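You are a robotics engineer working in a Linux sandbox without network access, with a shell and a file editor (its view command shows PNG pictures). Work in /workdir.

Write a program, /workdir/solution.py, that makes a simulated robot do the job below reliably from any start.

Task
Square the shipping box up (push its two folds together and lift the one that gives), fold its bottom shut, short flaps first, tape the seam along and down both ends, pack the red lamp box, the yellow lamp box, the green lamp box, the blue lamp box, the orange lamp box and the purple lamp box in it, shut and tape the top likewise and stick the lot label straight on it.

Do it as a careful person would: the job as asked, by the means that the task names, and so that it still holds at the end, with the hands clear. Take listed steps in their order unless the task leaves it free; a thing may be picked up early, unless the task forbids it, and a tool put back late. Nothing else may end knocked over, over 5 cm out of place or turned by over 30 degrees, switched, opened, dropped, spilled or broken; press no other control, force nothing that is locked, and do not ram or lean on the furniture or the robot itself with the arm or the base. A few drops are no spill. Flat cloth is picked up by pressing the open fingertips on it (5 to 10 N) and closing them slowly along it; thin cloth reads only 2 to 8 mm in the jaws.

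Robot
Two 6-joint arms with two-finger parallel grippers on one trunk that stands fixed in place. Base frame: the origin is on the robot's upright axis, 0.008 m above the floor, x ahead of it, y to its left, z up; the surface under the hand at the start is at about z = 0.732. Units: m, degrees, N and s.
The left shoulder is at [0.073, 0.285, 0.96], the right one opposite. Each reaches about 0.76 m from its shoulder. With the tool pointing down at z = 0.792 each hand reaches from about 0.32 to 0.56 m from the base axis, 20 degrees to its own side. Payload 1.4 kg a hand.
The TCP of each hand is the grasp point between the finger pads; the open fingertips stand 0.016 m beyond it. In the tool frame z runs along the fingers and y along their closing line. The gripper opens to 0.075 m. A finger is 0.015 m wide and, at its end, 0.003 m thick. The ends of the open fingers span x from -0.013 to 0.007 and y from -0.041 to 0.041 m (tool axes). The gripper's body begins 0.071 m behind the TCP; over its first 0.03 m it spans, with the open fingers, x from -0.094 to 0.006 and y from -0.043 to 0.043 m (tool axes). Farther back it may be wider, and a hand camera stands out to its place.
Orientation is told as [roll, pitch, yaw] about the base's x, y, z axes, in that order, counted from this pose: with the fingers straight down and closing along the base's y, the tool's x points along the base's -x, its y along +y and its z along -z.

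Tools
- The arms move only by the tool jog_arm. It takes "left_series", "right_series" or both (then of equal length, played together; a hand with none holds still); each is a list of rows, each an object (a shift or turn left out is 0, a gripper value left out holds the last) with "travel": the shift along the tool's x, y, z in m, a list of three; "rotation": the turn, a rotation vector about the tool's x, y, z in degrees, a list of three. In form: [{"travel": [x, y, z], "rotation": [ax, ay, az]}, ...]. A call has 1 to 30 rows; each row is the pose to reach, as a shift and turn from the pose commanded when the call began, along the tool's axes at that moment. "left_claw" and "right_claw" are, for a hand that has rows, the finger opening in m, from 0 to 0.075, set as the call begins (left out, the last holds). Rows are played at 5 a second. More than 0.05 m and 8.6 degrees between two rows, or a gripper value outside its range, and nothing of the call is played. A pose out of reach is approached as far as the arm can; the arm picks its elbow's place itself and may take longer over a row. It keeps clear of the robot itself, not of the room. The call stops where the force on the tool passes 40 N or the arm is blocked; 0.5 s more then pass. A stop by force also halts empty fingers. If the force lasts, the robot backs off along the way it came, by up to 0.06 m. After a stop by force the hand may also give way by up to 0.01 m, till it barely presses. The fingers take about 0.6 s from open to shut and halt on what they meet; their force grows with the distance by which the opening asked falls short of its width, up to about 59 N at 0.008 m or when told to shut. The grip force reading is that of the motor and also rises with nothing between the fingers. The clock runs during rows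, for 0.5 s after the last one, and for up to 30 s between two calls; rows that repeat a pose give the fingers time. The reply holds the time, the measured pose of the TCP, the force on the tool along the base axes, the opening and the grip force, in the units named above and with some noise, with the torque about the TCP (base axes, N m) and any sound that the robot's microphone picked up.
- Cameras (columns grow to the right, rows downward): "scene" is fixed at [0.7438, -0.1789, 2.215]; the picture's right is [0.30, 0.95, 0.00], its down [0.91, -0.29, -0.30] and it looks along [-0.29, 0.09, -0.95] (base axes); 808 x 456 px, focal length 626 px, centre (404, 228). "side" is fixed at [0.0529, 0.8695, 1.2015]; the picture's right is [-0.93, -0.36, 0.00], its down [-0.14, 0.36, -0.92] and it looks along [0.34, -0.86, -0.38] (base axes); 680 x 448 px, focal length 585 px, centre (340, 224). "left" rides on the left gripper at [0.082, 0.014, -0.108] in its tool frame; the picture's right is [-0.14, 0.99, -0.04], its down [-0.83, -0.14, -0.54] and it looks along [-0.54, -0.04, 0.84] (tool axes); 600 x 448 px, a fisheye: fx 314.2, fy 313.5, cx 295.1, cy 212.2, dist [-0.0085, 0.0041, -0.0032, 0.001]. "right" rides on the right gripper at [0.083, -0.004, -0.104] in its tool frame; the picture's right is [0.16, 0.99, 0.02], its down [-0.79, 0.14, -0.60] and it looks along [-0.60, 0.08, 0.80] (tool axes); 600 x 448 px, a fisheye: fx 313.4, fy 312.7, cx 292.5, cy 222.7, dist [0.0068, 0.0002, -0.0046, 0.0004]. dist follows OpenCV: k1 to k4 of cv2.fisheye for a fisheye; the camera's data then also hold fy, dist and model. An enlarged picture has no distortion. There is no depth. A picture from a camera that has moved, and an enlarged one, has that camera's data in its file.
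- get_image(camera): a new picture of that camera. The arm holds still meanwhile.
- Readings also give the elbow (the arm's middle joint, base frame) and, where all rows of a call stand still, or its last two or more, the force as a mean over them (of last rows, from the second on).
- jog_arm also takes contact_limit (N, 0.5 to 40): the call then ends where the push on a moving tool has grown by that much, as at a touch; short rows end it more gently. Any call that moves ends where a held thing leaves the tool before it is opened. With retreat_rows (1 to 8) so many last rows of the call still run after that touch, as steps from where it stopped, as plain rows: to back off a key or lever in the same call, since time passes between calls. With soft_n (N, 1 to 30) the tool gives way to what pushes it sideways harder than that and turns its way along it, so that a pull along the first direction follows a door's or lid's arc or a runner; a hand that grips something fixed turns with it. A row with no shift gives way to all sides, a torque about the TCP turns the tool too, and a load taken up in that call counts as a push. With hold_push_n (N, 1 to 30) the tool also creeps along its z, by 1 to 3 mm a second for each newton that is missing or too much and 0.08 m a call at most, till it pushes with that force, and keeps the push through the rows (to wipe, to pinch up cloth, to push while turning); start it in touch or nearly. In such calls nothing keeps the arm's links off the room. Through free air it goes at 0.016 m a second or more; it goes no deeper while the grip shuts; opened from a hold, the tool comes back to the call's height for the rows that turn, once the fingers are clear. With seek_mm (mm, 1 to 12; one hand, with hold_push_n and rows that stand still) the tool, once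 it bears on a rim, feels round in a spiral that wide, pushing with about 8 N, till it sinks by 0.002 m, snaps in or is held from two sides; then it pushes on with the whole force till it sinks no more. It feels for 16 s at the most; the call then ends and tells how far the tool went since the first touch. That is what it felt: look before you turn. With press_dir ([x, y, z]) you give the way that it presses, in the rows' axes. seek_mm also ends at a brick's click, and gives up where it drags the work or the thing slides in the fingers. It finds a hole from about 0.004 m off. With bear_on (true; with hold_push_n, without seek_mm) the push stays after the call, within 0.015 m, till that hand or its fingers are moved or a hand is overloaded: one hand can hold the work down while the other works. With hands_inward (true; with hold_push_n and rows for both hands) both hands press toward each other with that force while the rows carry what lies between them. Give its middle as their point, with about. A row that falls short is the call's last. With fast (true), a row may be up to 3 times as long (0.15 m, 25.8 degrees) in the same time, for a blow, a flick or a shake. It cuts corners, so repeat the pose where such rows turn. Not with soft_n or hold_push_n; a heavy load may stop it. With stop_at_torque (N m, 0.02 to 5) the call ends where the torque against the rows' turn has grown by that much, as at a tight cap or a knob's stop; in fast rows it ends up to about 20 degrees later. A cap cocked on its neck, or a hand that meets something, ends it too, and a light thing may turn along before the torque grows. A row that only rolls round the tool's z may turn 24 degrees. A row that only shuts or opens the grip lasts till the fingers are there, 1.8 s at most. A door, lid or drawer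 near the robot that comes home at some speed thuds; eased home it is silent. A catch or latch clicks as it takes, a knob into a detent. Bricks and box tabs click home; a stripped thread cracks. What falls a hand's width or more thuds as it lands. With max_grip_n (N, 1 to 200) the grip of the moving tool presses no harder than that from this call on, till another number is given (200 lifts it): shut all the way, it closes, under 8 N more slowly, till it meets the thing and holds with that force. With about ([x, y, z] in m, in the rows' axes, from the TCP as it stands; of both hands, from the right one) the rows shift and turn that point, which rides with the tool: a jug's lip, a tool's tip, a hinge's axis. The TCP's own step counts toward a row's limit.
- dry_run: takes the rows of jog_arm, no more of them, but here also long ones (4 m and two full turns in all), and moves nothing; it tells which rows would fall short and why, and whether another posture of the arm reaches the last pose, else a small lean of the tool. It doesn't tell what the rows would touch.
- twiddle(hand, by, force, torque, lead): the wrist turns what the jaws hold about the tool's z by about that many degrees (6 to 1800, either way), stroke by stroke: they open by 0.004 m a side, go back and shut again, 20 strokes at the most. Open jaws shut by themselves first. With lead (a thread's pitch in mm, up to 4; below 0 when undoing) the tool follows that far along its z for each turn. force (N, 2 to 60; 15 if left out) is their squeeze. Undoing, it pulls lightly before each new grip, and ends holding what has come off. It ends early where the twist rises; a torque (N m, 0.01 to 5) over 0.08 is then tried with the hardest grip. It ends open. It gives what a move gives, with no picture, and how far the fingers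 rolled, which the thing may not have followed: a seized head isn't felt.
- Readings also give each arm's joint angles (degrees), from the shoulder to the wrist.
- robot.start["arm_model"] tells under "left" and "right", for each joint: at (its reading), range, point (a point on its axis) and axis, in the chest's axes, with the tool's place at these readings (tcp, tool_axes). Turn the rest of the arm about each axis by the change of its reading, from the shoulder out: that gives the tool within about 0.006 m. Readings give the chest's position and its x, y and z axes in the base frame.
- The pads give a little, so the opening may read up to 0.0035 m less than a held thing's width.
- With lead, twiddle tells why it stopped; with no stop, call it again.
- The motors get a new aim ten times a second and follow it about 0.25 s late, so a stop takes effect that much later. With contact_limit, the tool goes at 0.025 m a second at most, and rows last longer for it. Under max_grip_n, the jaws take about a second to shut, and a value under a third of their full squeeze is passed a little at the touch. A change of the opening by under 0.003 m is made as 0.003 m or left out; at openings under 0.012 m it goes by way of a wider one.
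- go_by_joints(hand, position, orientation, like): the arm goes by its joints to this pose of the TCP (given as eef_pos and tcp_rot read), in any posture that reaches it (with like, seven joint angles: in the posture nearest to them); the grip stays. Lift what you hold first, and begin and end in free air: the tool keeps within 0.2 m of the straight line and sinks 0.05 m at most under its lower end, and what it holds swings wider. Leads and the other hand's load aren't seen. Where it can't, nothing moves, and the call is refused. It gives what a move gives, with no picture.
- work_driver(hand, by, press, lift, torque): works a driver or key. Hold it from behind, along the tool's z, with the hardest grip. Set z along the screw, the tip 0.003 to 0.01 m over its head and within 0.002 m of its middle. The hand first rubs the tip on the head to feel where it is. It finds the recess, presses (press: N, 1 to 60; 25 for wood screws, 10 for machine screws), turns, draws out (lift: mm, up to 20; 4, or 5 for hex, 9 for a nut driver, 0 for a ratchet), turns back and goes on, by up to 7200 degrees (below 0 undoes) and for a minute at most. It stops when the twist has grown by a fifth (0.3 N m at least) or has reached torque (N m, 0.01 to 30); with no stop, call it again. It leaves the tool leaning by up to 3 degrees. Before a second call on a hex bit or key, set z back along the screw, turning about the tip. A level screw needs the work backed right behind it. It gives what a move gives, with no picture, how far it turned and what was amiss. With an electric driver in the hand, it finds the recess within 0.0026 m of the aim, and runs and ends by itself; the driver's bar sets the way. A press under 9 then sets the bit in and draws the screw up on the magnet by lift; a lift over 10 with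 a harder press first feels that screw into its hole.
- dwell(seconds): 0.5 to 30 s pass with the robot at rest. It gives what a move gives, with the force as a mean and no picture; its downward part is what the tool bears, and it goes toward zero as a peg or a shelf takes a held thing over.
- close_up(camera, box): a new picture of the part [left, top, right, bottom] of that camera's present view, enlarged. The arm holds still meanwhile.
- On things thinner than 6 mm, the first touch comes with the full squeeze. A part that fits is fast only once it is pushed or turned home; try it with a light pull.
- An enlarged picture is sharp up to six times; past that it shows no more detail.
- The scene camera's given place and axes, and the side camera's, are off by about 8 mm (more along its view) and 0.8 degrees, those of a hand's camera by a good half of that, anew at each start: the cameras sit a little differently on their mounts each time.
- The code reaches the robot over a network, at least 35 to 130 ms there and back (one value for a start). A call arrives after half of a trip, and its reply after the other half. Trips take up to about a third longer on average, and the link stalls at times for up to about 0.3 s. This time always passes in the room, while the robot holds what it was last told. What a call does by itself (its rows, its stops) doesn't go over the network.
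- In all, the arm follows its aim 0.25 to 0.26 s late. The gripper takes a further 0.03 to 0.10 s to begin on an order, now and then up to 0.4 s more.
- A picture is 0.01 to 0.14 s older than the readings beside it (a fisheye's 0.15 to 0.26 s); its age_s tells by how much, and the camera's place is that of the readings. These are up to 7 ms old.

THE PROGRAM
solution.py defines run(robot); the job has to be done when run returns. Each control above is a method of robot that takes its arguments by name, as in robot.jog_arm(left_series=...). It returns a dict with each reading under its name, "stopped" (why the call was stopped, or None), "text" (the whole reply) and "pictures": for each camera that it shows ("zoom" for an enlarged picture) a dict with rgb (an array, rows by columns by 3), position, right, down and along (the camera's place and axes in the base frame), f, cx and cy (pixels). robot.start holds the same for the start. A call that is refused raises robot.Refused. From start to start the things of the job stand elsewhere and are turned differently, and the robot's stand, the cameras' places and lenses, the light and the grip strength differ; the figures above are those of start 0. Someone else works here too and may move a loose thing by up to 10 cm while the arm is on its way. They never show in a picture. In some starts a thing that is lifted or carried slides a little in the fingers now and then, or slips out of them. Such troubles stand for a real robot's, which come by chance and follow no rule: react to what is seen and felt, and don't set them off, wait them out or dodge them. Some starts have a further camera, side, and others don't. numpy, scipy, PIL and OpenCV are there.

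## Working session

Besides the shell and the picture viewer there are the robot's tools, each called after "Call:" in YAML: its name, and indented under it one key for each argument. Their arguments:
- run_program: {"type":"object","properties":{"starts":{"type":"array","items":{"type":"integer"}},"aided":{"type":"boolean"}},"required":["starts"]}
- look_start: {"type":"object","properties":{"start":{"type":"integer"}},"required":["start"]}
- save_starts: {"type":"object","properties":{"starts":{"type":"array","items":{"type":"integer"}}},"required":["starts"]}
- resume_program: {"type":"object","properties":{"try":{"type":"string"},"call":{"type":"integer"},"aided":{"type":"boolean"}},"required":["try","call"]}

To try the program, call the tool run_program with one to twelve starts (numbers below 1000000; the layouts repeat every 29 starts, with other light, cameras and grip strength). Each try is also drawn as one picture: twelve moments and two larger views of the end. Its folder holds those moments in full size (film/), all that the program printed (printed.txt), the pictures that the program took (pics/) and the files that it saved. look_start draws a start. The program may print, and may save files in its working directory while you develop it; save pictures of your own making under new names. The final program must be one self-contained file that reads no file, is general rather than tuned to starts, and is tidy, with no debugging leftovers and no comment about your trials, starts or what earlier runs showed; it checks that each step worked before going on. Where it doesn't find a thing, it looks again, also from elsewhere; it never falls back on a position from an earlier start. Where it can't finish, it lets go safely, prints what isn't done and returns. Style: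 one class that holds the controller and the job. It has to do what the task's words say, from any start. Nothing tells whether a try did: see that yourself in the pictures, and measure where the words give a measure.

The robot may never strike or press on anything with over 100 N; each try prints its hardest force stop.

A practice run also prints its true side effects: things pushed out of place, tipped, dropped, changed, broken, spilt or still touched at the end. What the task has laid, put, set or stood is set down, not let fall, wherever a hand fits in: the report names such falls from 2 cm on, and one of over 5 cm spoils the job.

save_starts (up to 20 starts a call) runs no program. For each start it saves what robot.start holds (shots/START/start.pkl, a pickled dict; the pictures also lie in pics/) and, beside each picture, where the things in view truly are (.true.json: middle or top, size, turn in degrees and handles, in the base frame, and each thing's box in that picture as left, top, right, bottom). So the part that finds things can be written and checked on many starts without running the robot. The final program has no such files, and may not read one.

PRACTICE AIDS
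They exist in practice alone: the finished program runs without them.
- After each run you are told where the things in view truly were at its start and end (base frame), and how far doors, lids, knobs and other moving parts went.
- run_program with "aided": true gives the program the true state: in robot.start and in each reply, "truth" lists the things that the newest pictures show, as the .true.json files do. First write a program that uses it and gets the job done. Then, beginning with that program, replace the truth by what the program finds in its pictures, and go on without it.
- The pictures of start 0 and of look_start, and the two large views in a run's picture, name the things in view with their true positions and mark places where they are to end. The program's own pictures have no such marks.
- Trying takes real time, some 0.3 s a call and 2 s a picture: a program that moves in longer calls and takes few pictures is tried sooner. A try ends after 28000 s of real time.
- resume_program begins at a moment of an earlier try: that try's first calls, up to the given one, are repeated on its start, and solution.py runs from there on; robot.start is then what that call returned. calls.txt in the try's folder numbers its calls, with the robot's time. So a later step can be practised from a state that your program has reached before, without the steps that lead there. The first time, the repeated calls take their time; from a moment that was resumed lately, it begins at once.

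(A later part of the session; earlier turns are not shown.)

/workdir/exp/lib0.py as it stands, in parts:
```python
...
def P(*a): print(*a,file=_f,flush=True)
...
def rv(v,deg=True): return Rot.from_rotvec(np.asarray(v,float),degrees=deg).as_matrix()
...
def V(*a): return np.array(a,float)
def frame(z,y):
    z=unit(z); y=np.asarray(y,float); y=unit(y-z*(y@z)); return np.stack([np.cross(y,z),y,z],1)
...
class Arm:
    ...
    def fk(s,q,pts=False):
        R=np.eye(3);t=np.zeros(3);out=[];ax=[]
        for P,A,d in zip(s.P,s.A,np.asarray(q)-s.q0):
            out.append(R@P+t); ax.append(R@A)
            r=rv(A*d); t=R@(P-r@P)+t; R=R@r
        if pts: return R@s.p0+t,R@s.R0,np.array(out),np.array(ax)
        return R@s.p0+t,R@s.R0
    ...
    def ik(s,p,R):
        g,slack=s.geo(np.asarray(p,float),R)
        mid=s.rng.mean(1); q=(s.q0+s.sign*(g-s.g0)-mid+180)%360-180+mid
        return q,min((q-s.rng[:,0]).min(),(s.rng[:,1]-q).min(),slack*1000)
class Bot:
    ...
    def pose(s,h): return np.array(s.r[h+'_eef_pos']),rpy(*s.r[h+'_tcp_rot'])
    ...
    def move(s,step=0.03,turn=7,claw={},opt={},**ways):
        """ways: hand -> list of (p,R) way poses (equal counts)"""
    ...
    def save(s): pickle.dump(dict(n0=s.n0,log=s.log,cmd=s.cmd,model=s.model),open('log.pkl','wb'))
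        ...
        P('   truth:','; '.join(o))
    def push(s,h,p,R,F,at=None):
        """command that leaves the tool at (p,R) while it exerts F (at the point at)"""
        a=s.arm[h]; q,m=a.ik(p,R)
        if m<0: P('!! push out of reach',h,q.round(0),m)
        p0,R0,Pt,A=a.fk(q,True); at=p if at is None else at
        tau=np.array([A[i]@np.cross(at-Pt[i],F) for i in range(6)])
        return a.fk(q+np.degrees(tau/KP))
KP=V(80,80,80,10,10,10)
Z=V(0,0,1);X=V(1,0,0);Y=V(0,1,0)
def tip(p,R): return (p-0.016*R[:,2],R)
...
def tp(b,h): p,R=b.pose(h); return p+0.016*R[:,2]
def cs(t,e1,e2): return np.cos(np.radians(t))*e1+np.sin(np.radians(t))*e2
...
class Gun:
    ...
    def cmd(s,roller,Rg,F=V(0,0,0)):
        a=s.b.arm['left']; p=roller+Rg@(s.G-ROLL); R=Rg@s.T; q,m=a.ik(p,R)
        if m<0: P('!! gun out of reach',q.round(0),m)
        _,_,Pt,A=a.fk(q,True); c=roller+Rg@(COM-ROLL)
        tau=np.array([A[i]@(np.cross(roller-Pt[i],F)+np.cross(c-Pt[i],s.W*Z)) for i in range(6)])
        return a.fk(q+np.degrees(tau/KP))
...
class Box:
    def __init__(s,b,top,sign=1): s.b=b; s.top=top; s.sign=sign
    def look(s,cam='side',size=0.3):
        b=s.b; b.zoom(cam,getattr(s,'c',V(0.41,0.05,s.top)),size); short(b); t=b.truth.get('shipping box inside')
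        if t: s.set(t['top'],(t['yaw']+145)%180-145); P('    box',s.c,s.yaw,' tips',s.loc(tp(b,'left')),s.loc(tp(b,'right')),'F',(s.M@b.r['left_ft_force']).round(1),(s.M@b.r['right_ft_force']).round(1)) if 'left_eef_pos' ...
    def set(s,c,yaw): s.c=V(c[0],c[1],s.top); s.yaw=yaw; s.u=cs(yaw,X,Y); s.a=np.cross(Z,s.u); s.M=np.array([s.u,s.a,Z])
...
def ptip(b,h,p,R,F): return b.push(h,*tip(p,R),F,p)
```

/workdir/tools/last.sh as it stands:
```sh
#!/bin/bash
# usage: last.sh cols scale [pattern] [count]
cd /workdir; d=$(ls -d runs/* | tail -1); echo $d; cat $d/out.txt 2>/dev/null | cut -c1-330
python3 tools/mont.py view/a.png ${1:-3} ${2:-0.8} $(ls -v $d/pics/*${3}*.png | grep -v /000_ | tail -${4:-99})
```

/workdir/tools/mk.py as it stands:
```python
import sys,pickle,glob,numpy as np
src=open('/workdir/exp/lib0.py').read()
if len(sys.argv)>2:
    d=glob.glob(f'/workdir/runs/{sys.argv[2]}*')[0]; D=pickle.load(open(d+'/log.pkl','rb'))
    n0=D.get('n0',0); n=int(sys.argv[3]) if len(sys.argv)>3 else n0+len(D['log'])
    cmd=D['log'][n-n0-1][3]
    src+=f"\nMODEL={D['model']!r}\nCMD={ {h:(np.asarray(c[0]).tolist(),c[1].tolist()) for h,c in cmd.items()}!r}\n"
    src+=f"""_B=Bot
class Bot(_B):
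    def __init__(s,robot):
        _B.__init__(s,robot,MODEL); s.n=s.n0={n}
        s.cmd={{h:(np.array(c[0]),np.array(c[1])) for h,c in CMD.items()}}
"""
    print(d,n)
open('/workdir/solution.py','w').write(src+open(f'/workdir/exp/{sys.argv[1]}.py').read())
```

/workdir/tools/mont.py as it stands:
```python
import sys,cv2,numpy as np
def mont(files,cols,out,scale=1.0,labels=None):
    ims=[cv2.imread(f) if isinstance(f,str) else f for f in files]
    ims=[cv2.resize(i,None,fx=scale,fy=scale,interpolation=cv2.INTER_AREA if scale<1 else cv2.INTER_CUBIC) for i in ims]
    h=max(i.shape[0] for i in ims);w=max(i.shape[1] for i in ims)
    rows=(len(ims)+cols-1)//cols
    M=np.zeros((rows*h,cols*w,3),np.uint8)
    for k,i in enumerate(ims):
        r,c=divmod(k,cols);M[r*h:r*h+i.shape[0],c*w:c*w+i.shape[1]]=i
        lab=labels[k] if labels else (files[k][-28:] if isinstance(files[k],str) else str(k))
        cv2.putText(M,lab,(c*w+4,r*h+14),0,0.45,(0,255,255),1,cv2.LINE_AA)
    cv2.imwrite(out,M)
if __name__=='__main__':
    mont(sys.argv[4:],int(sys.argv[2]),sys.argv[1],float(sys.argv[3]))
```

View /workdir/view/a.png

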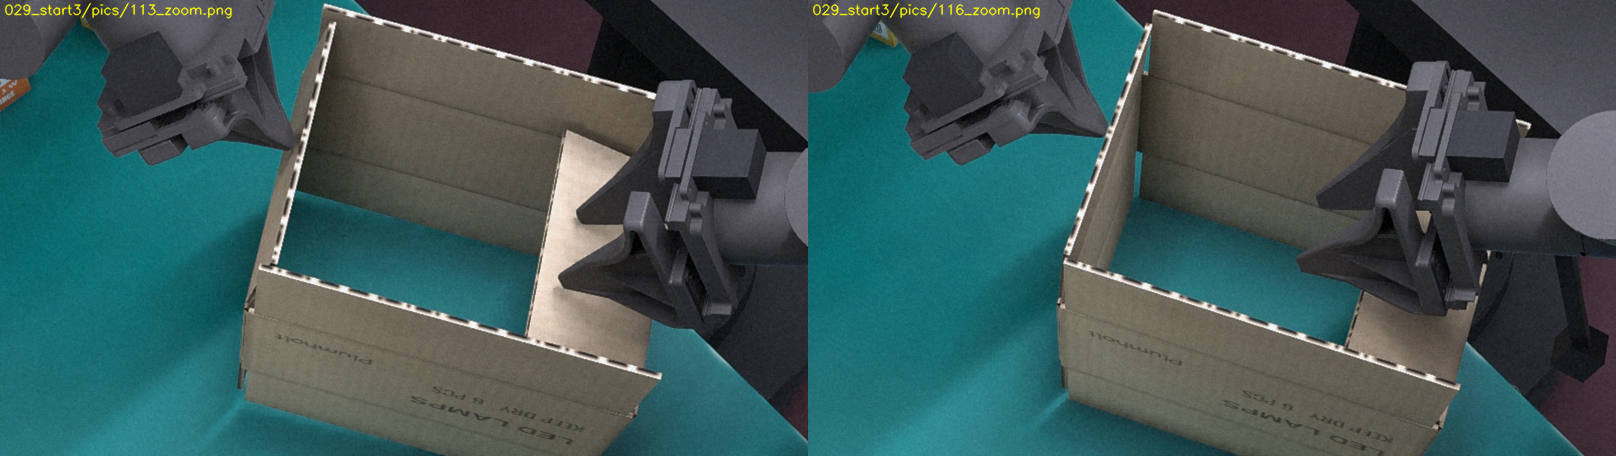

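```bash
cd /workdir && cat >> exp/lib0.py <<'E'
def jac(b,h,q,at):
    _,_,Pt,A=b.arm[h].fk(q,True); return np.cross(A,at-Pt).T
def felt(b,h):
    """force that the tip exerts, from how far it trails its command"""
    q=b.q(h); at=tp(b,h); J=jac(b,h,q,at); c,C=b.cmd[h]; dq=np.radians(b.arm[h].ik(c,C)[0]-b.arm[h].ik(*b.pose(h))[0])
    return np.linalg.solve(J/KP@J.T,J@dq)
class Servo:
    def __init__(s,b,cap=12): s.b=b; s.F={'left':0*Z,'right':0*Z}; s.cap=cap
    def go(s,step=0.008,turn=5,gain=1,**k):
        b=s.b; b.move(step=step,turn=turn,**{h:ptip(b,h,p,R,s.F[h]) for h,(p,R) in k.items()})
        for h in k:
            F=s.F[h]+gain*(felt(b,h)-s.F[h]); s.F[h]=F*min(1,s.cap/(np.linalg.norm(F)+1e-9))
E
cat > exp/e18.py <<'E'
def run(robot):
    b=Bot(robot); T=0.733
    B=Box(b,T+0.1835); B.set((0.406,0.056),-56); u,a=B.u,B.a; c=B.c
    RL=frame(-cs(50,Z,-u),a); RR=rv(u*30)@frame(-cs(25,Z,u),-u)
    L=B(-0.116,0,-0.025); K=B(0.112,0,0); S=Servo(b)
    b.move(left=[tip(B(-0.145,0,0.04),RL),tip(B(-0.135,0,-0.025),RL)],right=[tip(B(0.14,0,0.06),RR)]*2,step=0.015,claw={'right':0})
    for al in(0,10,18,26,34,42,50,60,70,80,90,100,110):
        n=cs(al+90,Z,-u); S.go(left=(L,RL),right=(K+0.058*cs(al,Z,-u)-0.003*n,RR)); B.look('scene',0.26); P('      al',al,'F',(B.M@S.F['left']).round(1),(B.M@S.F['right']).round(1))
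    b.save()
E
python3 tools/mk.py e18 024 73
```

```text
/workdir/runs/024_start3 73
```

Call:
resume_program:
  try: "024_start3"
  call: 73
  aided: true

```text
start 3: the program ran to its end; ended at 143 s after 28 calls; force stops 0; side effects: small carton right bottom is still touched; picture: runs/030_start3/film.png
truly, at the start (base frame, m): shipping box middle [0.472, 0.069, 0.735], turned -88.0 degrees; red lamp box middle [0.316, -0.224, 0.777], turned 42.0 degrees; shipping box inside top [0.423, 0.068, 0.811], turned -88.0 degrees; yellow lamp box middle [0.383, -0.257, 0.777], turned -160.0 degrees; green lamp box middle [0.384, -0.418, 0.777], turned -133.0 degrees; blue lamp box middle [0.371, -0.509, 0.777], turned 38.0 degrees; orange lamp box middle [0.493, -0.281, 0.777], turned 177.0 degrees; purple lamp box middle [0.378, -0.332, 0.777], turned -2.0 degrees; lot label middle [0.499, 0.501, 0.808], turned -67.0 degrees; shipping box front bottom flap middle [0.379, 0.066, 0.735], turned to 0.0 degrees (shut 90.0, open 0.0); shipping box back bottom flap middle [0.383, -0.083, 0.744], turned to 0.0 degrees (shut 90.0, open 0.0); shipping box left bottom flap middle [0.382, 0.102, 0.741], turned to 0.0 degrees (shut 90.0, open 0.0); shipping box back wall middle [0.477, -0.081, 0.744], turned to 178.0 degrees (shut 90.0, open 0.0); shipping box left wall middle [0.471, 0.104, 0.741], turned to 2.0 degrees (shut 90.0, open 0.0); shipping box back top flap middle [0.57, -0.078, 0.744], turned to 0.0 degrees (shut 90.0, open 0.0); shipping box left top flap middle [0.561, 0.107, 0.741], turned to 0.0 degrees (shut 90.0, open 0.0)
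truly, at the end (base frame, m): shipping box middle [0.341, 0.004, 0.864], turned -54.0 degrees; red lamp box middle [0.316, -0.224, 0.777], turned 42.0 degrees; shipping box inside top [0.403, 0.049, 0.914], turned -54.0 degrees; yellow lamp box middle [0.383, -0.257, 0.777], turned -160.0 degrees; green lamp box middle [0.384, -0.418, 0.777], turned -133.0 degrees; blue lamp box middle [0.371, -0.509, 0.777], turned 38.0 degrees; orange lamp box middle [0.493, -0.281, 0.777], turned 177.0 degrees; purple lamp box middle [0.378, -0.332, 0.777], turned -2.0 degrees; lot label middle [0.499, 0.501, 0.808], turned -67.0 degrees; shipping box right bottom flap middle [0.451, -0.014, 0.902], turned to 112.2 degrees (shut 90.0, open 0.0); shipping box left bottom flap middle [0.357, 0.11, 0.937], turned to 57.0 degrees (shut 90.0, open 0.0); shipping box left wall middle [0.339, 0.137, 0.864], turned to 87.3 degrees (shut 90.0, open 0.0); shipping box right wall middle [0.471, -0.044, 0.864], turned to 87.3 degrees (shut 90.0, open 0.0); shipping box front bottom flap middle [0.341, 0.004, 0.958], turned to -0.5 degrees (shut 90.0, open 0.0); shipping box back wall middle [0.469, 0.089, 0.864], turned to 92.7 degrees (shut 90.0, open 0.0); shipping box back bottom flap middle [0.469, 0.089, 0.958], turned to 0.4 degrees (shut 90.0, open 0.0)
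truly, parts that move: shipping box front bottom flap turns from 90 (shut) to 0 (open) degrees: 0 at the start, -0.5 to 0 on the way, -0.5 at the end; shipping box back bottom flap turns from 90 (shut) to 0 (open) degrees: 0 at the start, 0 to 0.5 on the way, 0.4 at the end; shipping box left bottom flap turns from 90 (shut) to 0 (open) degrees: 0 at the start, 0 to 57.2 on the way, 57 at the end; shipping box back wall turns from 90 (shut) to 0 (open) degrees: 178 at the start, 91 to 178 on the way, 92.7 at the end; shipping box left wall turns from 90 (shut) to 0 (open) degrees: 2 at the start, 2 to 89.2 on the way, 87.3 at the end; shipping box back top flap turns from 90 (shut) to 0 (open) degrees: 0 at the start, 0 to 0 on the way, 0 at the end; shipping box left top flap turns from 90 (shut) to 0 (open) degrees: 0 at the start, 0 to 0.2 on the way, 0.2 at the end; shipping box right bottom flap turns from 90 (shut) to 0 (open) degrees: 1.5 at the start, 1.5 to 112.2 on the way, 112.2 at the end
```

```bash
cd /workdir && tools/last.sh 2 0.7 zoom 2
```

```text
runs/030_start3
  [77] [0.341, 0.015, 0.864] -56.0 90 th [88.7, 88.7] bb=0.5 fb=-0.5 lb=57.2 lt=0.2 rb=1.5
    box [0.405  0.057  0.9165] -56.0  tips [-0.1166 -0.0013 -0.026 ] [0.1174 0.0002 0.0552] F [-1.5  0.8 -0.3] [2.1 6.1 2. ]
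      al 0 F [ 1.3  0.4 -1. ] [-0.  -0.2  0.7]
  [79] [0.341, 0.014, 0.864] -56.0 90 th [88.7, 88.7] bb=0.5 fb=-0.5 lb=57.2 lt=0.2 rb=1.9
    box [0.405  0.057  0.9165] -56.0  tips [-0.1153 -0.0005 -0.0259] [0.1093 0.0007 0.0565] F [-1.4  0.3  0.1] [ 1.9  0.2 -0.4]
      al 10 F [ 1.3  0.4 -0.8] [-0.5 -0.2  0.8]
  [81] [0.342, 0.014, 0.864] -56.0 90 th [88.8, 88.8] bb=0.5 fb=-0.5 lb=57.2 lt=0.2 rb=4.5
    box [0.405  0.058  0.9165] -56.0  tips [-0.1148 -0.0001 -0.0262] [0.1063 0.0017 0.0567] F [-1.9 -2.3 -1. ] [3.1 2.1 0.7]
      al 18 F [ 1.2  0.3 -0.5] [-1.7 -0.2  0.5]
  [83] [0.342, 0.016, 0.864] -55.0 90 th [89.0, 89.0] bb=0.5 fb=-0.5 lb=57.2 lt=0.2 rb=8.6
    box [0.405  0.06   0.9165] -55.0  tips [-0.1144 -0.0005 -0.0276] [0.1012 0.0013 0.057 ] F [-1.9  0.3 -2.4] [3.7 2.4 2.2]
      al 26 F [ 1.5  0.3 -0.2] [-3.2 -0.2 -0.4]
  [85] [0.341, 0.018, 0.864] -55.0 90 th [89.2, 89.2] bb=0.5 fb=-0.5 lb=57.1 lt=0.2 rb=14.1
    box [0.404  0.062  0.9165] -55.0  tips [-0.1149 -0.0006 -0.03  ] [0.0955 0.0008 0.0556] F [-3.5  0.7 -1.4] [4.6 4.8 3.4]
      al 34 F [2.3 0.1 0.3] [-4.6  0.  -2. ]
  [87] [0.341, 0.018, 0.864] -55.0 90 th [89.2, 89.2] bb=0.5 fb=-0.5 lb=57.1 lt=0.2 rb=30.5
    box [0.403  0.062  0.9165] -55.0  tips [-0.1143  0.0004 -0.0299] [0.0824 0.0013 0.0495] F [-4.9  1.2 -0.1] [ 2.8 -6.3  0. ]
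      al 42 F [ 3.1 -0.1  0.8] [-4.7 -0.2 -2.7]
  [89] [0.34, 0.017, 0.864] -55.0 90 th [89.1, 89.1] bb=0.5 fb=-0.5 lb=57.1 lt=0.2 rb=43.7
    box [0.403  0.061  0.9165] -55.0  tips [-0.1147  0.0009 -0.0292] [0.0722 0.0016 0.0439] F [-3.5  0.2 -0.2] [4.8 5.2 5. ]
      al 50 F [ 4.2 -0.1  0.8] [-4.2 -0.6 -3.3]
  [91] [0.34, 0.012, 0.864] -55.0 90 th [89.0, 89.0] bb=0.5 fb=-0.5 lb=57.1 lt=0.2 rb=62.4
    box [0.402  0.055  0.9165] -55.0  tips [-0.114   0.0067 -0.0238] [0.0621 0.0016 0.0303] F [-5.6 -3.1 -2.2] [3.5 0.3 1.9]
      al 60 F [ 4.7 -0.1  0.2] [-3.7 -0.7 -2.9]
  [93] [0.339, 0.011, 0.864] -55.0 90 th [89.0, 89.0] bb=0.5 fb=-0.5 lb=57.1 rb=70.7
    box [0.402  0.055  0.9165] -55.0  tips [-0.1139  0.0065 -0.0238] [0.0591 0.0018 0.0241] F [-4.3 -0.  -0.3] [4.  1.1 3.7]
      al 70 F [ 5.1 -0.1 -0.4] [-3.7 -0.4 -3.3]
  [95] [0.338, 0.009, 0.865] -54.0 90 th [87.4, 87.4] bb=0.5 fb=-0.5 lb=57.1 rb=82.2
    box [0.399  0.055  0.9165] -54.0  tips [-0.1107  0.0107 -0.0233] [0.0578 0.0031 0.015 ] F [-3.6 -0.2  0.3] [2.1 0.7 2.2]
      al 80 F [ 4.6 -0.2 -0.3] [-3.8  0.2 -4. ]
  [97] [0.338, 0.009, 0.864] -54.0 90 th [87.4, 87.4] bb=0.4 fb=-0.5 lb=57.1 rb=90.6
    box [0.399  0.055  0.9165] -54.0  tips [-0.1108  0.0099 -0.024 ] [0.0542 0.0034 0.0073] F [-3.9 -1.  -0.3] [ 2.8 -2.3  5.3]
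      al 90 F [ 3.7 -0.1  0.2] [-3.6  0.8 -5.2]
  [99] [0.34, 0.006, 0.867] -54.0 90 th [87.3, 87.3] bb=0.4 fb=-0.5 lb=57.1 rb=108.1
    box [0.402  0.05   0.9165] -54.0  tips [-0.1116  0.0132 -0.0192] [ 0.0404 -0.0011 -0.0116] F [-3.3 -2.7 -1.8] [-0.3 -3.1  1.8]
      al 100 F [ 1.3 -0.3  0.9] [-1.6  0.5 -3.8]
  [101] [0.341, 0.004, 0.864] -54.0 90 th [87.3, 87.3] bb=0.4 fb=-0.5 lb=57.0 rb=112.2
    box [0.403  0.049  0.9165] -54.0  tips [-0.1121  0.012  -0.0176] [ 0.0429 -0.0016 -0.0188] F [ 1.8  1.1 -1.4] [-1.  -1.   1.8]
      al 110 F [-0.6 -0.2  0.9] [-0.   0.9 -3.4]
```

View /workdir/view/a.png

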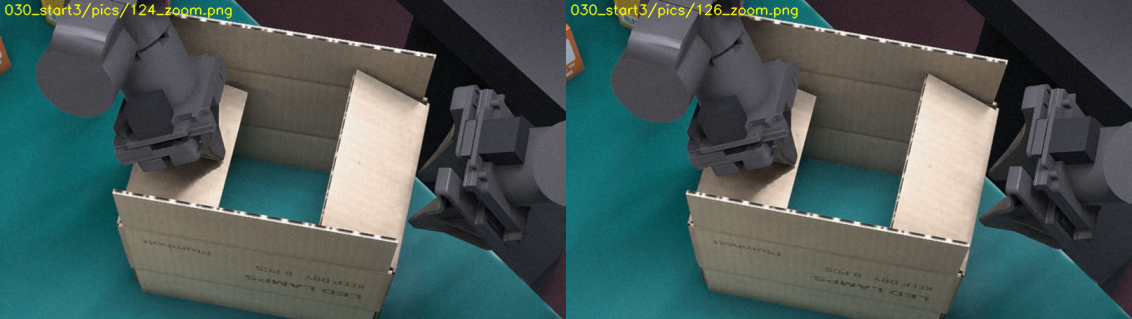

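```bash
cd /workdir
python3 - <<'E'
s=open('/workdir/exp/lib0.py').read()
s=s.replace("def push(s,h,p,R,F,at=None):","def push(s,h,p,R,F,at=None,M=np.zeros(3)):").replace("tau=np.array([A[i]@np.cross(at-Pt[i],F) for i in range(6)])\n        return a.fk(q+np.degrees(tau/KP))\nKP","tau=np.array([A[i]@(np.cross(at-Pt[i],F)+M) for i in range(6)])\n        return a.fk(q+np.degrees(tau/KP))\nKP")
s=s.replace("    def look(s,cam='side',size=0.3):\n","    def look(s,cam='side',size=0.3):\n        if s.b.robot.__class__.__name__=='Fake': return\n")
open('/workdir/exp/lib0.py','w').write(s)
E
cat > exp/e19.py <<'E'
def run(robot):
    b=Bot(robot); T=0.733
    B=Box(b,T+0.1835); B.set((0.405,0.047),-54.3); u,a=B.u,B.a
    global EXTRA; EXTRA=lambda pose:([],[(B(0,0,-0.09),rv(Z*B.yaw),V(.114,.079,.093))])
    RL=frame(-cs(50,Z,-u),a); RR=rv(u*30)@frame(-cs(25,Z,u),-u)
    def st(y,z,t,w,F=0*Z,m=0):
        R=rv(u*t)@frame(-cs(22,Z,-u),a); p=B(-0.06,y,z); return b.push('left',*tip(p+(w/2)*R[:,1],R),F,p,m*u)
    w=0.04
    b.move(left=[tip(B(-0.15,0,0.05),RL),tip(B(-0.13,0.03,0.1),frame(-cs(25,Z,-u),a)),st(0.057,0.095,0,w)],right=[ptip(b,'right',B(0.055,0,-0.01),RR,-3*Z)]*3,step=0.02,claw={'left':w}); B.look()
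    b.move(left=[st(0.06,0.02,0,w),st(0.064,-0.006,0,w,-3*Z)],step=0.012); B.look()
    b.move(left=[st(0.073,-0.006,0,0.008,-3*Z)]*3,claw={'left':0.008},step=0.012); B.look()
    b.move(left=[st(0.073,-0.005,x,0.008,-3*Z,0.4) for x in(15,30)],step=0.012,turn=5); B.look()
    b.move(left=[st(0.073,-0.003,50,0.008,-3*Z,0.4)],step=0.012,turn=5); B.look()
    b.move(left=[st(0.073,-0.003,60,0.008,-3*Z,0.4)],step=0.012,turn=5); B.look()
    b.move(left=[st(0.073,-0.003,30,0.008,-2*Z)],step=0.012,turn=5); B.look()
    b.move(left=[st(0.073-0.06,0.104,30,0.008)],step=0.02); B.look()
    b.move(right=[tip(B(0.08,-0.03,0.1),RR)],step=0.02); B.look()
    b.save()
E
python3 tools/mk.py e19 030 101 && python3 tools/dry.py 3
```

```text
/workdir/runs/030_start3 101
1 arms 86 lamps 134 margin 17 48 [ 21.  21.  69.  71.  78. -31.] [29. 33. 83. 40. 63. -7.]
2 arms 41 lamps 136 margin 19 48 [ 20.  22.  93.  49.  78. -32.] [29. 33. 83. 40. 63. -7.]
3 arms 47 lamps 136 margin 39 48 [ 21.  21.  94.  49.  78. -31.] [29. 33. 83. 40. 63. -7.]
4 arms 37 lamps 136 margin 42 48 [ 34.  10. 115.  25. 109. -32.] [29. 33. 83. 40. 63. -7.]
5 arms 35 lamps 136 margin 49 48 [ 43.  10. 126.   6. 128. -37.] [29. 33. 83. 40. 63. -7.]
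6 arms 34 lamps 136 margin 41 48 [ 46.  12. 132.  -8. 137. -43.] [29. 33. 83. 40. 63. -7.]
7 arms 35 lamps 136 margin 45 48 [ 34.  10. 114.  26. 107. -31.] [29. 33. 83. 40. 63. -7.]
8 arms 37 lamps 136 margin 35 48 [ 44.   4.  95.  53. 113. -22.] [29. 33. 83. 40. 63. -7.]
9 arms 55 lamps 149 margin 35 25 [ 44.   4.  95.  53. 113. -22.] [ 25.  26.  66.  63.  60. -11.]
```

Call:
resume_program:
  try: "030_start3"
  call: 101
  aided: true

```text
start 3: the program ran to its end; ended at 160 s after 19 calls; force stops 0; side effects: small carton back bottom is still touched; picture: runs/031_start3/film.png
truly, at the start (base frame, m): shipping box middle [0.472, 0.069, 0.735], turned -88.0 degrees; red lamp box middle [0.316, -0.224, 0.777], turned 42.0 degrees; shipping box inside top [0.423, 0.068, 0.811], turned -88.0 degrees; yellow lamp box middle [0.383, -0.257, 0.777], turned -160.0 degrees; green lamp box middle [0.384, -0.418, 0.777], turned -133.0 degrees; blue lamp box middle [0.371, -0.509, 0.777], turned 38.0 degrees; orange lamp box middle [0.493, -0.281, 0.777], turned 177.0 degrees; purple lamp box middle [0.378, -0.332, 0.777], turned -2.0 degrees; lot label middle [0.499, 0.501, 0.808], turned -67.0 degrees; shipping box front bottom flap middle [0.379, 0.066, 0.735], turned to 0.0 degrees (shut 90.0, open 0.0); shipping box back bottom flap middle [0.383, -0.083, 0.744], turned to 0.0 degrees (shut 90.0, open 0.0); shipping box left bottom flap middle [0.382, 0.102, 0.741], turned to 0.0 degrees (shut 90.0, open 0.0); shipping box back wall middle [0.477, -0.081, 0.744], turned to 178.0 degrees (shut 90.0, open 0.0); shipping box left wall middle [0.471, 0.104, 0.741], turned to 2.0 degrees (shut 90.0, open 0.0); shipping box back top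 flap middle [0.57, -0.078, 0.744], turned to 0.0 degrees (shut 90.0, open 0.0); shipping box left top flap middle [0.561, 0.107, 0.741], turned to 0.0 degrees (shut 90.0, open 0.0)
truly, at the end (base frame, m): shipping box middle [0.351, -0.001, 0.863], turned -45.0 degrees; red lamp box middle [0.316, -0.224, 0.777], turned 42.0 degrees; shipping box inside top [0.399, 0.046, 0.925], turned -45.0 degrees; yellow lamp box middle [0.383, -0.257, 0.777], turned -160.0 degrees; green lamp box middle [0.384, -0.418, 0.777], turned -133.0 degrees; blue lamp box middle [0.371, -0.509, 0.777], turned 38.0 degrees; orange lamp box middle [0.493, -0.281, 0.777], turned 177.0 degrees; purple lamp box middle [0.378, -0.332, 0.777], turned -2.0 degrees; lot label middle [0.499, 0.501, 0.808], turned -67.0 degrees; shipping box back bottom flap middle [0.438, 0.078, 0.973], turned to 29.4 degrees (shut 90.0, open 0.0); shipping box left bottom flap middle [0.346, 0.095, 0.932], turned to 81.1 degrees (shut 90.0, open 0.0); shipping box back wall middle [0.462, 0.102, 0.888], turned to 92.0 degrees (shut 90.0, open 0.0); shipping box left wall middle [0.327, 0.13, 0.876], turned to 88.0 degrees (shut 90.0, open 0.0); shipping box front bottom flap middle [0.341, -0.012, 0.956], turned to 1.4 degrees (shut 90.0, open 0.0); shipping box right bottom flap middle [0.453, -0.007, 0.928], turned to 87.7 degrees (shut 90.0, open 0.0); shipping box right wall middle [0.485, -0.029, 0.876], turned to 88.0 degrees (shut 90.0, open 0.0)
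truly, parts that move: shipping box front bottom flap turns from 90 (shut) to 0 (open) degrees: 0 at the start, -13.3 to 1.4 on the way, 1.4 at the end; shipping box back bottom flap turns from 90 (shut) to 0 (open) degrees: 0 at the start, 0 to 48.4 on the way, 29.4 at the end; shipping box left bottom flap turns from 90 (shut) to 0 (open) degrees: 0 at the start, 0 to 86 on the way, 81.1 at the end; shipping box back wall turns from 90 (shut) to 0 (open) degrees: 178 at the start, 91 to 178 on the way, 92 at the end; shipping box left wall turns from 90 (shut) to 0 (open) degrees: 2 at the start, 2 to 89.2 on the way, 88 at the end; shipping box back top flap turns from 90 (shut) to 0 (open) degrees: 0 at the start, 0 to 0 on the way, 0 at the end; shipping box left top flap turns from 90 (shut) to 0 (open) degrees: 0 at the start, 0 to 0.2 on the way, 0.2 at the end; shipping box right bottom flap turns from 90 (shut) to 0 (open) degrees: 1.5 at the start, 1.5 to 112.2 on the way, 87.7 at the end
```

```bash
cd /workdir && tools/last.sh 5 0.55 zoom 9
```

```text
runs/031_start3
  [104] [0.345, -0.005, 0.864] -54.0 90 th [87.3, 92.7] bb=0.4 fb=-0.5 lb=57.0 rb=111.6 rt=-0.0
    box [0.407  0.04   0.9165] -54.0  tips [-0.0668  0.0783  0.0949] [ 0.0433 -0.0021 -0.0183] F [-4.  -2.3 -1.6] [-1.5  1.   1. ]
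  [106] [0.345, -0.006, 0.864] -54.0 90 th [87.4, 92.6] bb=0.4 fb=-0.5 lb=82.0 rb=111.5
    box [0.407  0.04   0.9165] -54.0  tips [-0.0577  0.0837  0.0035] [ 0.0432 -0.002  -0.0183] F [-0.7  0.2  8. ] [ 0.2 -0.1  1.1]
  [108] [0.349, -0.007, 0.864] -52.0 90 th [87.3, 92.7] bb=6.4 fb=-0.6 lb=81.4 rb=111.5
    box [0.41   0.04   0.9165] -52.0  tips [-0.0556  0.0817  0.0036] [ 0.0419 -0.0059 -0.0184] F [1.  1.5 7.3] [1.  0.3 1.2]
  [110] [0.349, -0.006, 0.864] -52.0 90 th [87.1, 92.9] bb=23.6 fb=-3.6 lb=81.3 rb=112.0
    box [0.409  0.042  0.9165] -52.0  tips [-0.0553  0.0854  0.0038] [ 0.0427 -0.0108 -0.0189] F [2.1 3.  5. ] [-0.8  0.6 -0.6]
STOP stopped in row 4 (left hand): the held thing left the tool; the commanded pose is now the measured one
  [112] [0.357, -0.002, 0.867] -48.0 88 th [87.3, 92.7] bb=40.9 fb=-6.0 lb=85.1 rb=111.1
    box [0.412  0.049  0.9165] -48.0  tips [-0.0529  0.0842  0.0097] [ 0.0335 -0.0336 -0.0191] F [ 0.  -0.8  0.4] [ 0.6 -0.2  0.8]
  [114] [0.355, 0.001, 0.869] -48.0 88 th [87.4, 92.6] bb=48.4 fb=-13.3 lb=86.0 rb=109.5
    box [0.409  0.054  0.9165] -48.0  tips [-0.0511  0.0819  0.0124] [ 0.0318 -0.0445 -0.0179] F [5.8 2.1 7.6] [-1.7 -2.2  2.3]
STOP stopped in row 3 (left hand): the held thing left the tool; the commanded pose is now the measured one
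  [116] [0.35, -0.003, 0.868] -50.0 88 th [87.6, 92.4] bb=41.2 fb=-5.7 lb=85.6 rb=108.2
    box [0.406  0.047  0.9165] -50.0  tips [-0.0545  0.0845  0.0092] [ 0.0283 -0.0385 -0.0174] F [-0.8  0.7  2.1] [-0.2  0.7 -0.7]
STOP stopped in row 2 (left hand): the held thing left the tool; the commanded pose is now the measured one
  [118] [0.351, -0.001, 0.863] -45.0 80 th [88.0, 92.0] bb=29.5 fb=1.4 lb=81.1 rb=103.8
    box [0.398  0.046  0.9165] -45.0  tips [-0.0541  0.0811  0.0295] [ 0.0265 -0.0361 -0.016 ] F [0.9 0.2 0.6] [-1.1 -1.8  0.5]
  [120] [0.351, -0.001, 0.863] -45.0 80 th [92.0, 88.0] bb=29.4 fb=1.4 lb=81.1 rb=87.7
    box [0.399  0.046  0.9165] -45.0  tips [-0.0547  0.0803  0.0296] [ 0.0651 -0.0436  0.1051] F [-1.  -0.1  1.2] [-4.7 -6.1 -4.7]
```

View /workdir/view/a.png

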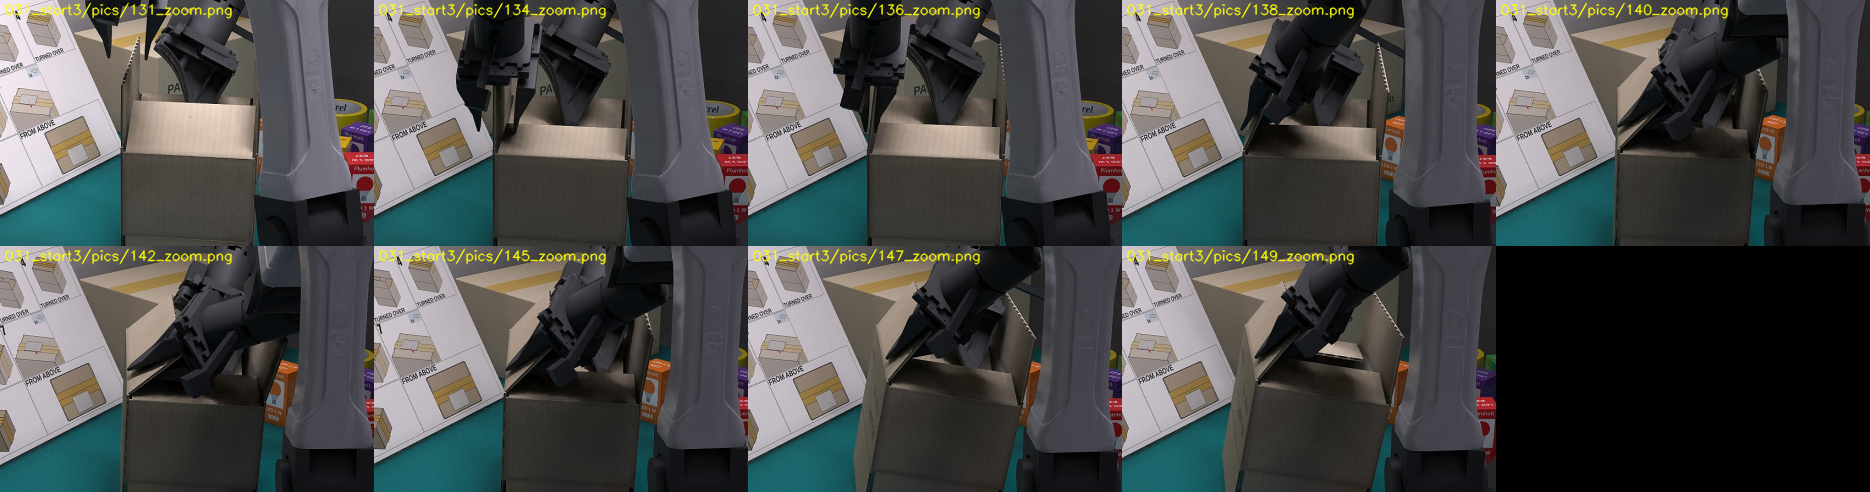

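```bash
cd /workdir
cat > exp/e20.py <<'E'
def run(robot):
    b=Bot(robot); T=0.733
    B=Box(b,T+0.1835); B.set((0.405,0.047),-54.3); u,a=B.u,B.a
    global EXTRA; EXTRA=lambda pose:([],[(B(0,0,-0.09),rv(Z*B.yaw),V(.114,.079,.093))])
    RR=rv(u*30)@frame(-cs(25,Z,u),-u)
    def st(y,z,t,w,F=0*Z,m=0):
        R=rv(u*t)@frame(-cs(22,Z,-u),a); p=B(-0.06,y,z); return b.push('left',*tip(p+(w/2)*R[:,1],R),F,p,m*u)
    b.move(right=[tip(B(0.08,-0.04,0.11),RR),tip(B(0.04,-0.13,0.09),frame(-cs(45,Z,-a),-u))],step=0.02)
    for i in range(3):
        if not b.move(left=[st(0.073,0.003,25,0.008)],step=0.012,turn=5,claw={'left':0.022})['stopped']: break
    b.move(left=[st(0.073-0.045,0.095,25,0.008)],step=0.02); B.top+=0.004; B.look(); u,a=B.u,B.a
    RL=frame(-cs(15,Z,-u),a); RR=frame(-cs(45,Z,-a),-u); S=Servo(b); K=B(0,0.077,0); W=B(0,-0.08,-0.02)
    b.move(left=[tip(B(0,0.08,0.095),frame(-cs(25,Z,-u),a)),tip(B(0,0.07,0.06),RL)],right=[tip(B(0,-0.12,0.03),RR),tip(B(0,-0.095,-0.02),RR)],claw={'left':0,'right':0.05},step=0.015)
    for al in(20,30,40,50,60,70,80,90,95):
        n=cs(al+90,Z,-a); S.go(right=(W,RR),left=(K+0.06*cs(al,Z,-a)-0.003*n,RL)); P('      al',al,'F',(B.M@S.F['left']).round(1),(B.M@S.F['right']).round(1))
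        if al in(50,95): B.look()
    b.move(left=[tip(B(0,0.06,0.06),RL)],right=[tip(B(0,-0.11,0.0),RR)],step=0.012); B.look(); u,a=B.u,B.a
    RL=rv(u*-15)@frame(-cs(15,Z,-u),a); RR=frame(-cs(45,Z,-a),-u); S=Servo(b); K=B(0,-0.077,0); W=B(0,0.082,-0.02)
    b.move(left=[tip(B(0,0.1,0.04),RL),tip(B(0,0.095,-0.02),RL)],right=[tip(B(0,-0.1,0.06),RR)]*2,step=0.015)
    for al in(0,10,20,30,40,50,60,70,80,90,95):
        n=cs(al+90,Z,a); S.go(left=(W,RL),right=(K+0.06*cs(al,Z,a)-0.003*n,RR)); P('      al',al,'F',(B.M@S.F['left']).round(1),(B.M@S.F['right']).round(1))
        if al in(50,95): B.look()
    b.move(left=[tip(B(0,0.11,0.0),RL),tip(B(-0.03,0.11,0.06),RL)],right=[tip(B(0,-0.06,0.06),RR)]*2,step=0.012); B.look()
    b.save()
E
python3 tools/mk.py e20 031 114 && python3 tools/dry.py 3 | awk '$3<30||$5<30||$7<5||$8<5'
```

```text
/workdir/runs/031_start3 114
15 arms 125 lamps 181 margin -12 48 [ 20.  53.  43.  80.  69. -32.] [ 51.  -6. 117.  25. 101.  11.]
27 arms 84 lamps 177 margin -16 64 [ 16.  59.  14. 104.  69. -35.] [ 50.   3. 109.  24. 100.  10.]
```

Call:
resume_program:
  try: "031_start3"
  call: 114
  aided: true

```text
start 3: the program ran to its end; ended at 195 s after 35 calls; force stops 0; side effects: none; picture: runs/032_start3/film.png
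truly, at the start (base frame, m): shipping box middle [0.472, 0.069, 0.735], turned -88.0 degrees; red lamp box middle [0.316, -0.224, 0.777], turned 42.0 degrees; shipping box inside top [0.423, 0.068, 0.811], turned -88.0 degrees; yellow lamp box middle [0.383, -0.257, 0.777], turned -160.0 degrees; green lamp box middle [0.384, -0.418, 0.777], turned -133.0 degrees; blue lamp box middle [0.371, -0.509, 0.777], turned 38.0 degrees; orange lamp box middle [0.493, -0.281, 0.777], turned 177.0 degrees; purple lamp box middle [0.378, -0.332, 0.777], turned -2.0 degrees; lot label middle [0.499, 0.501, 0.808], turned -67.0 degrees; shipping box front bottom flap middle [0.379, 0.066, 0.735], turned to 0.0 degrees (shut 90.0, open 0.0); shipping box back bottom flap middle [0.383, -0.083, 0.744], turned to 0.0 degrees (shut 90.0, open 0.0); shipping box left bottom flap middle [0.382, 0.102, 0.741], turned to 0.0 degrees (shut 90.0, open 0.0); shipping box back wall middle [0.477, -0.081, 0.744], turned to 178.0 degrees (shut 90.0, open 0.0); shipping box left wall middle [0.471, 0.104, 0.741], turned to 2.0 degrees (shut 90.0, open 0.0); shipping box back top flap middle [0.57, -0.078, 0.744], turned to 0.0 degrees (shut 90.0, open 0.0); shipping box left top flap middle [0.561, 0.107, 0.741], turned to 0.0 degrees (shut 90.0, open 0.0)
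truly, at the end (base frame, m): shipping box middle [0.324, -0.072, 0.781], turned -43.0 degrees; red lamp box middle [0.313, -0.226, 0.777], turned 44.0 degrees; shipping box inside top [0.313, -0.084, 0.871], turned -43.0 degrees; yellow lamp box middle [0.383, -0.257, 0.777], turned -160.0 degrees; green lamp box middle [0.384, -0.418, 0.777], turned -133.0 degrees; blue lamp box middle [0.371, -0.509, 0.777], turned 38.0 degrees; orange lamp box middle [0.493, -0.281, 0.777], turned 177.0 degrees; purple lamp box middle [0.378, -0.332, 0.777], turned -2.0 degrees; lot label middle [0.499, 0.501, 0.808], turned -67.0 degrees; shipping box back bottom flap middle [0.303, -0.095, 0.947], turned to 18.0 degrees (shut 90.0, open 0.0); shipping box back wall middle [0.364, -0.03, 0.923], turned to 90.4 degrees (shut 90.0, open 0.0); shipping box left bottom flap middle [0.253, -0.04, 0.874], turned to 79.9 degrees (shut 90.0, open 0.0); shipping box right bottom flap middle [0.363, -0.14, 0.874], turned to 81.9 degrees (shut 90.0, open 0.0); shipping box back top flap middle [0.423, 0.034, 0.887], turned to 0.5 degrees (shut 90.0, open 0.0); shipping box front bottom flap middle [0.265, -0.135, 0.818], turned to 2.0 degrees (shut 90.0, open 0.0); shipping box left wall middle [0.262, 0.025, 0.852], turned to 89.6 degrees (shut 90.0, open 0.0)
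truly, parts that move: shipping box front bottom flap turns from 90 (shut) to 0 (open) degrees: 0 at the start, -13.3 to 11.7 on the way, 2 at the end; shipping box back bottom flap turns from 90 (shut) to 0 (open) degrees: 0 at the start, 0 to 48.4 on the way, 18 at the end; shipping box left bottom flap turns from 90 (shut) to 0 (open) degrees: 0 at the start, 0 to 87.1 on the way, 79.9 at the end; shipping box back wall turns from 90 (shut) to 0 (open) degrees: 178 at the start, 89.4 to 178 on the way, 90.4 at the end; shipping box left wall turns from 90 (shut) to 0 (open) degrees: 2 at the start, 2 to 90.6 on the way, 89.6 at the end; shipping box back top flap turns from 90 (shut) to 0 (open) degrees: 0 at the start, 0 to 0.5 on the way, 0.5 at the end; shipping box left top flap turns from 90 (shut) to 0 (open) degrees: 0 at the start, 0 to 0 on the way, 0 at the end; shipping box right bottom flap turns from 90 (shut) to 0 (open) degrees: 112.2 at the start, 81.2 to 112.2 on the way, 81.9 at the end
```

```bash
cd /workdir && tools/last.sh 4 0.55 zoom 7
```

```text
runs/032_start3
STOP stopped in row 6 (left hand): the held thing left the tool; the commanded pose is now the measured one
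  [119] [0.377, -0.022, 0.864] -43.0 90 th [90.6, 90.6] bb=22.5 fb=-1.4 lb=84.2 rb=81.2
    box [0.43   0.033  0.9205] -43.0  tips [-0.0738  0.0359  0.1136] [ 0.0276 -0.0593  0.0791] F [-2.1  0.4 -3.3] [ 0.3  0.7 -0.1]
      al 20 F [ 0.9  0.3 -8.8] [ 0.7  6.7 -9.9]
      al 30 F [  0.4   0.3 -10.5] [  0.8   6.1 -10.3]
      al 40 F [-0.3  0.4 -9.8] [  0.8   5.7 -10.5]
      al 50 F [ -0.4  -0.  -10.3] [  0.8   5.4 -10.7]
  [125] [0.36, -0.043, 0.862] -42.0 79 th [90.2, 89.8] bb=20.6 fb=0.7 lb=81.7 rb=82.4
    box [0.404  0.005  0.9205] -42.0  tips [0.0056 0.0733 0.0438] [ 0.0002 -0.0113  0.0233] F [3.3 1.9 1. ] [ 0.2 -3.7 17. ]
      al 60 F [ -0.5  -0.3 -10.8] [  0.9   5.5 -10.6]
      al 70 F [ -0.2  -0.9 -12. ] [  1.    5.6 -10.6]
      al 80 F [  0.2  -1.8 -11.9] [  1.    5.8 -10.4]
      al 90 F [  0.7  -2.3 -11.8] [  0.9   5.9 -10.4]
      al 95 F [  1.3  -2.3 -11.7] [  0.9   5.9 -10.4]
  [131] [0.349, -0.056, 0.856] -42.0 78 th [90.3, 89.7] bb=19.6 fb=11.7 lb=81.0 rb=82.3
    box [ 0.392  -0.008   0.9205] -42.0  tips [0.0103 0.0834 0.0193] [0.0007 0.0007 0.0172] F [-4.   3.5  7.1] [-0.1 -3.3 19. ]
  [133] [0.318, -0.087, 0.828] -43.0 47 th [90.4, 89.6] bb=18.7 fb=1.3 lb=80.3 rb=82.3
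    box [ 0.334  -0.07    0.9205] -43.0  tips [0.0089 0.1447 0.0965] [ 0.0022 -0.024   0.0015] F [-7.7 -0.8 -3.8] [-0.1  4.4  0.4]
      al 0 F [  0.8  -1.1 -10.2] [-0.1  1.  -0.5]
      al 10 F [  0.2  -1.1 -11.9] [-0.3  1.5 -0.9]
      al 20 F [ -0.4  -1.4 -11.9] [ 0.6  3.7 -2.7]
      al 30 F [ -1.   -2.2 -11.8] [ 1.2  3.2 -1.6]
      al 40 F [ -1.4  -2.4 -11.7] [ 0.2  1.6 -1.3]
      al 50 F [ -1.6  -2.6 -11.6] [-0.2  1.7 -1.7]
  [141] [0.319, -0.077, 0.781] -45.0 24 th [90.5, 89.5] bb=18.4 bt=0.5 lb=79.9 rb=82.3 rt=1.4
    box [ 0.31   -0.087   0.9205] -45.0  tips [ 0.0122  0.115  -0.0132] [ 0.0081 -0.0025  0.0429] F [-4.1  1.1  0.8] [ 0.6 -1.1 -0.3]
      al 60 F [ -1.7  -2.8 -11.6] [-0.1  1.9 -2.9]
      al 70 F [ -1.8  -2.5 -11.6] [ 0.   2.2 -5. ]
      al 80 F [ -1.8  -2.2 -11.7] [ 0.1  1.4 -7.1]
      al 90 F [ -1.6  -2.  -11.7] [  0.4   4.8 -11. ]
      al 95 F [ -1.2  -2.  -11.8] [  0.4   5.6 -10.6]
  [147] [0.322, -0.073, 0.775] -43.0 22 th [90.4, 89.6] bb=17.9 bt=0.5 lb=79.9 rb=81.9 rt=1.4
    box [ 0.31   -0.086   0.9205] -43.0  tips [ 0.0106  0.111  -0.0135] [0.008  0.029  0.0252] F [4.5 1.6 4.7] [ 0.8 -4.6 15.8]
  [149] [0.324, -0.072, 0.781] -43.0 22 th [90.4, 89.6] bb=18.0 bt=0.5 fb=2.0 lb=79.9 rb=81.9
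    box [ 0.313  -0.084   0.9205] -43.0  tips [-0.0208  0.1062  0.0884] [-0.0009 -0.0636  0.0598] F [ 1.1 -0.6  0. ] [ 0.2  0.9 -0.7]
```

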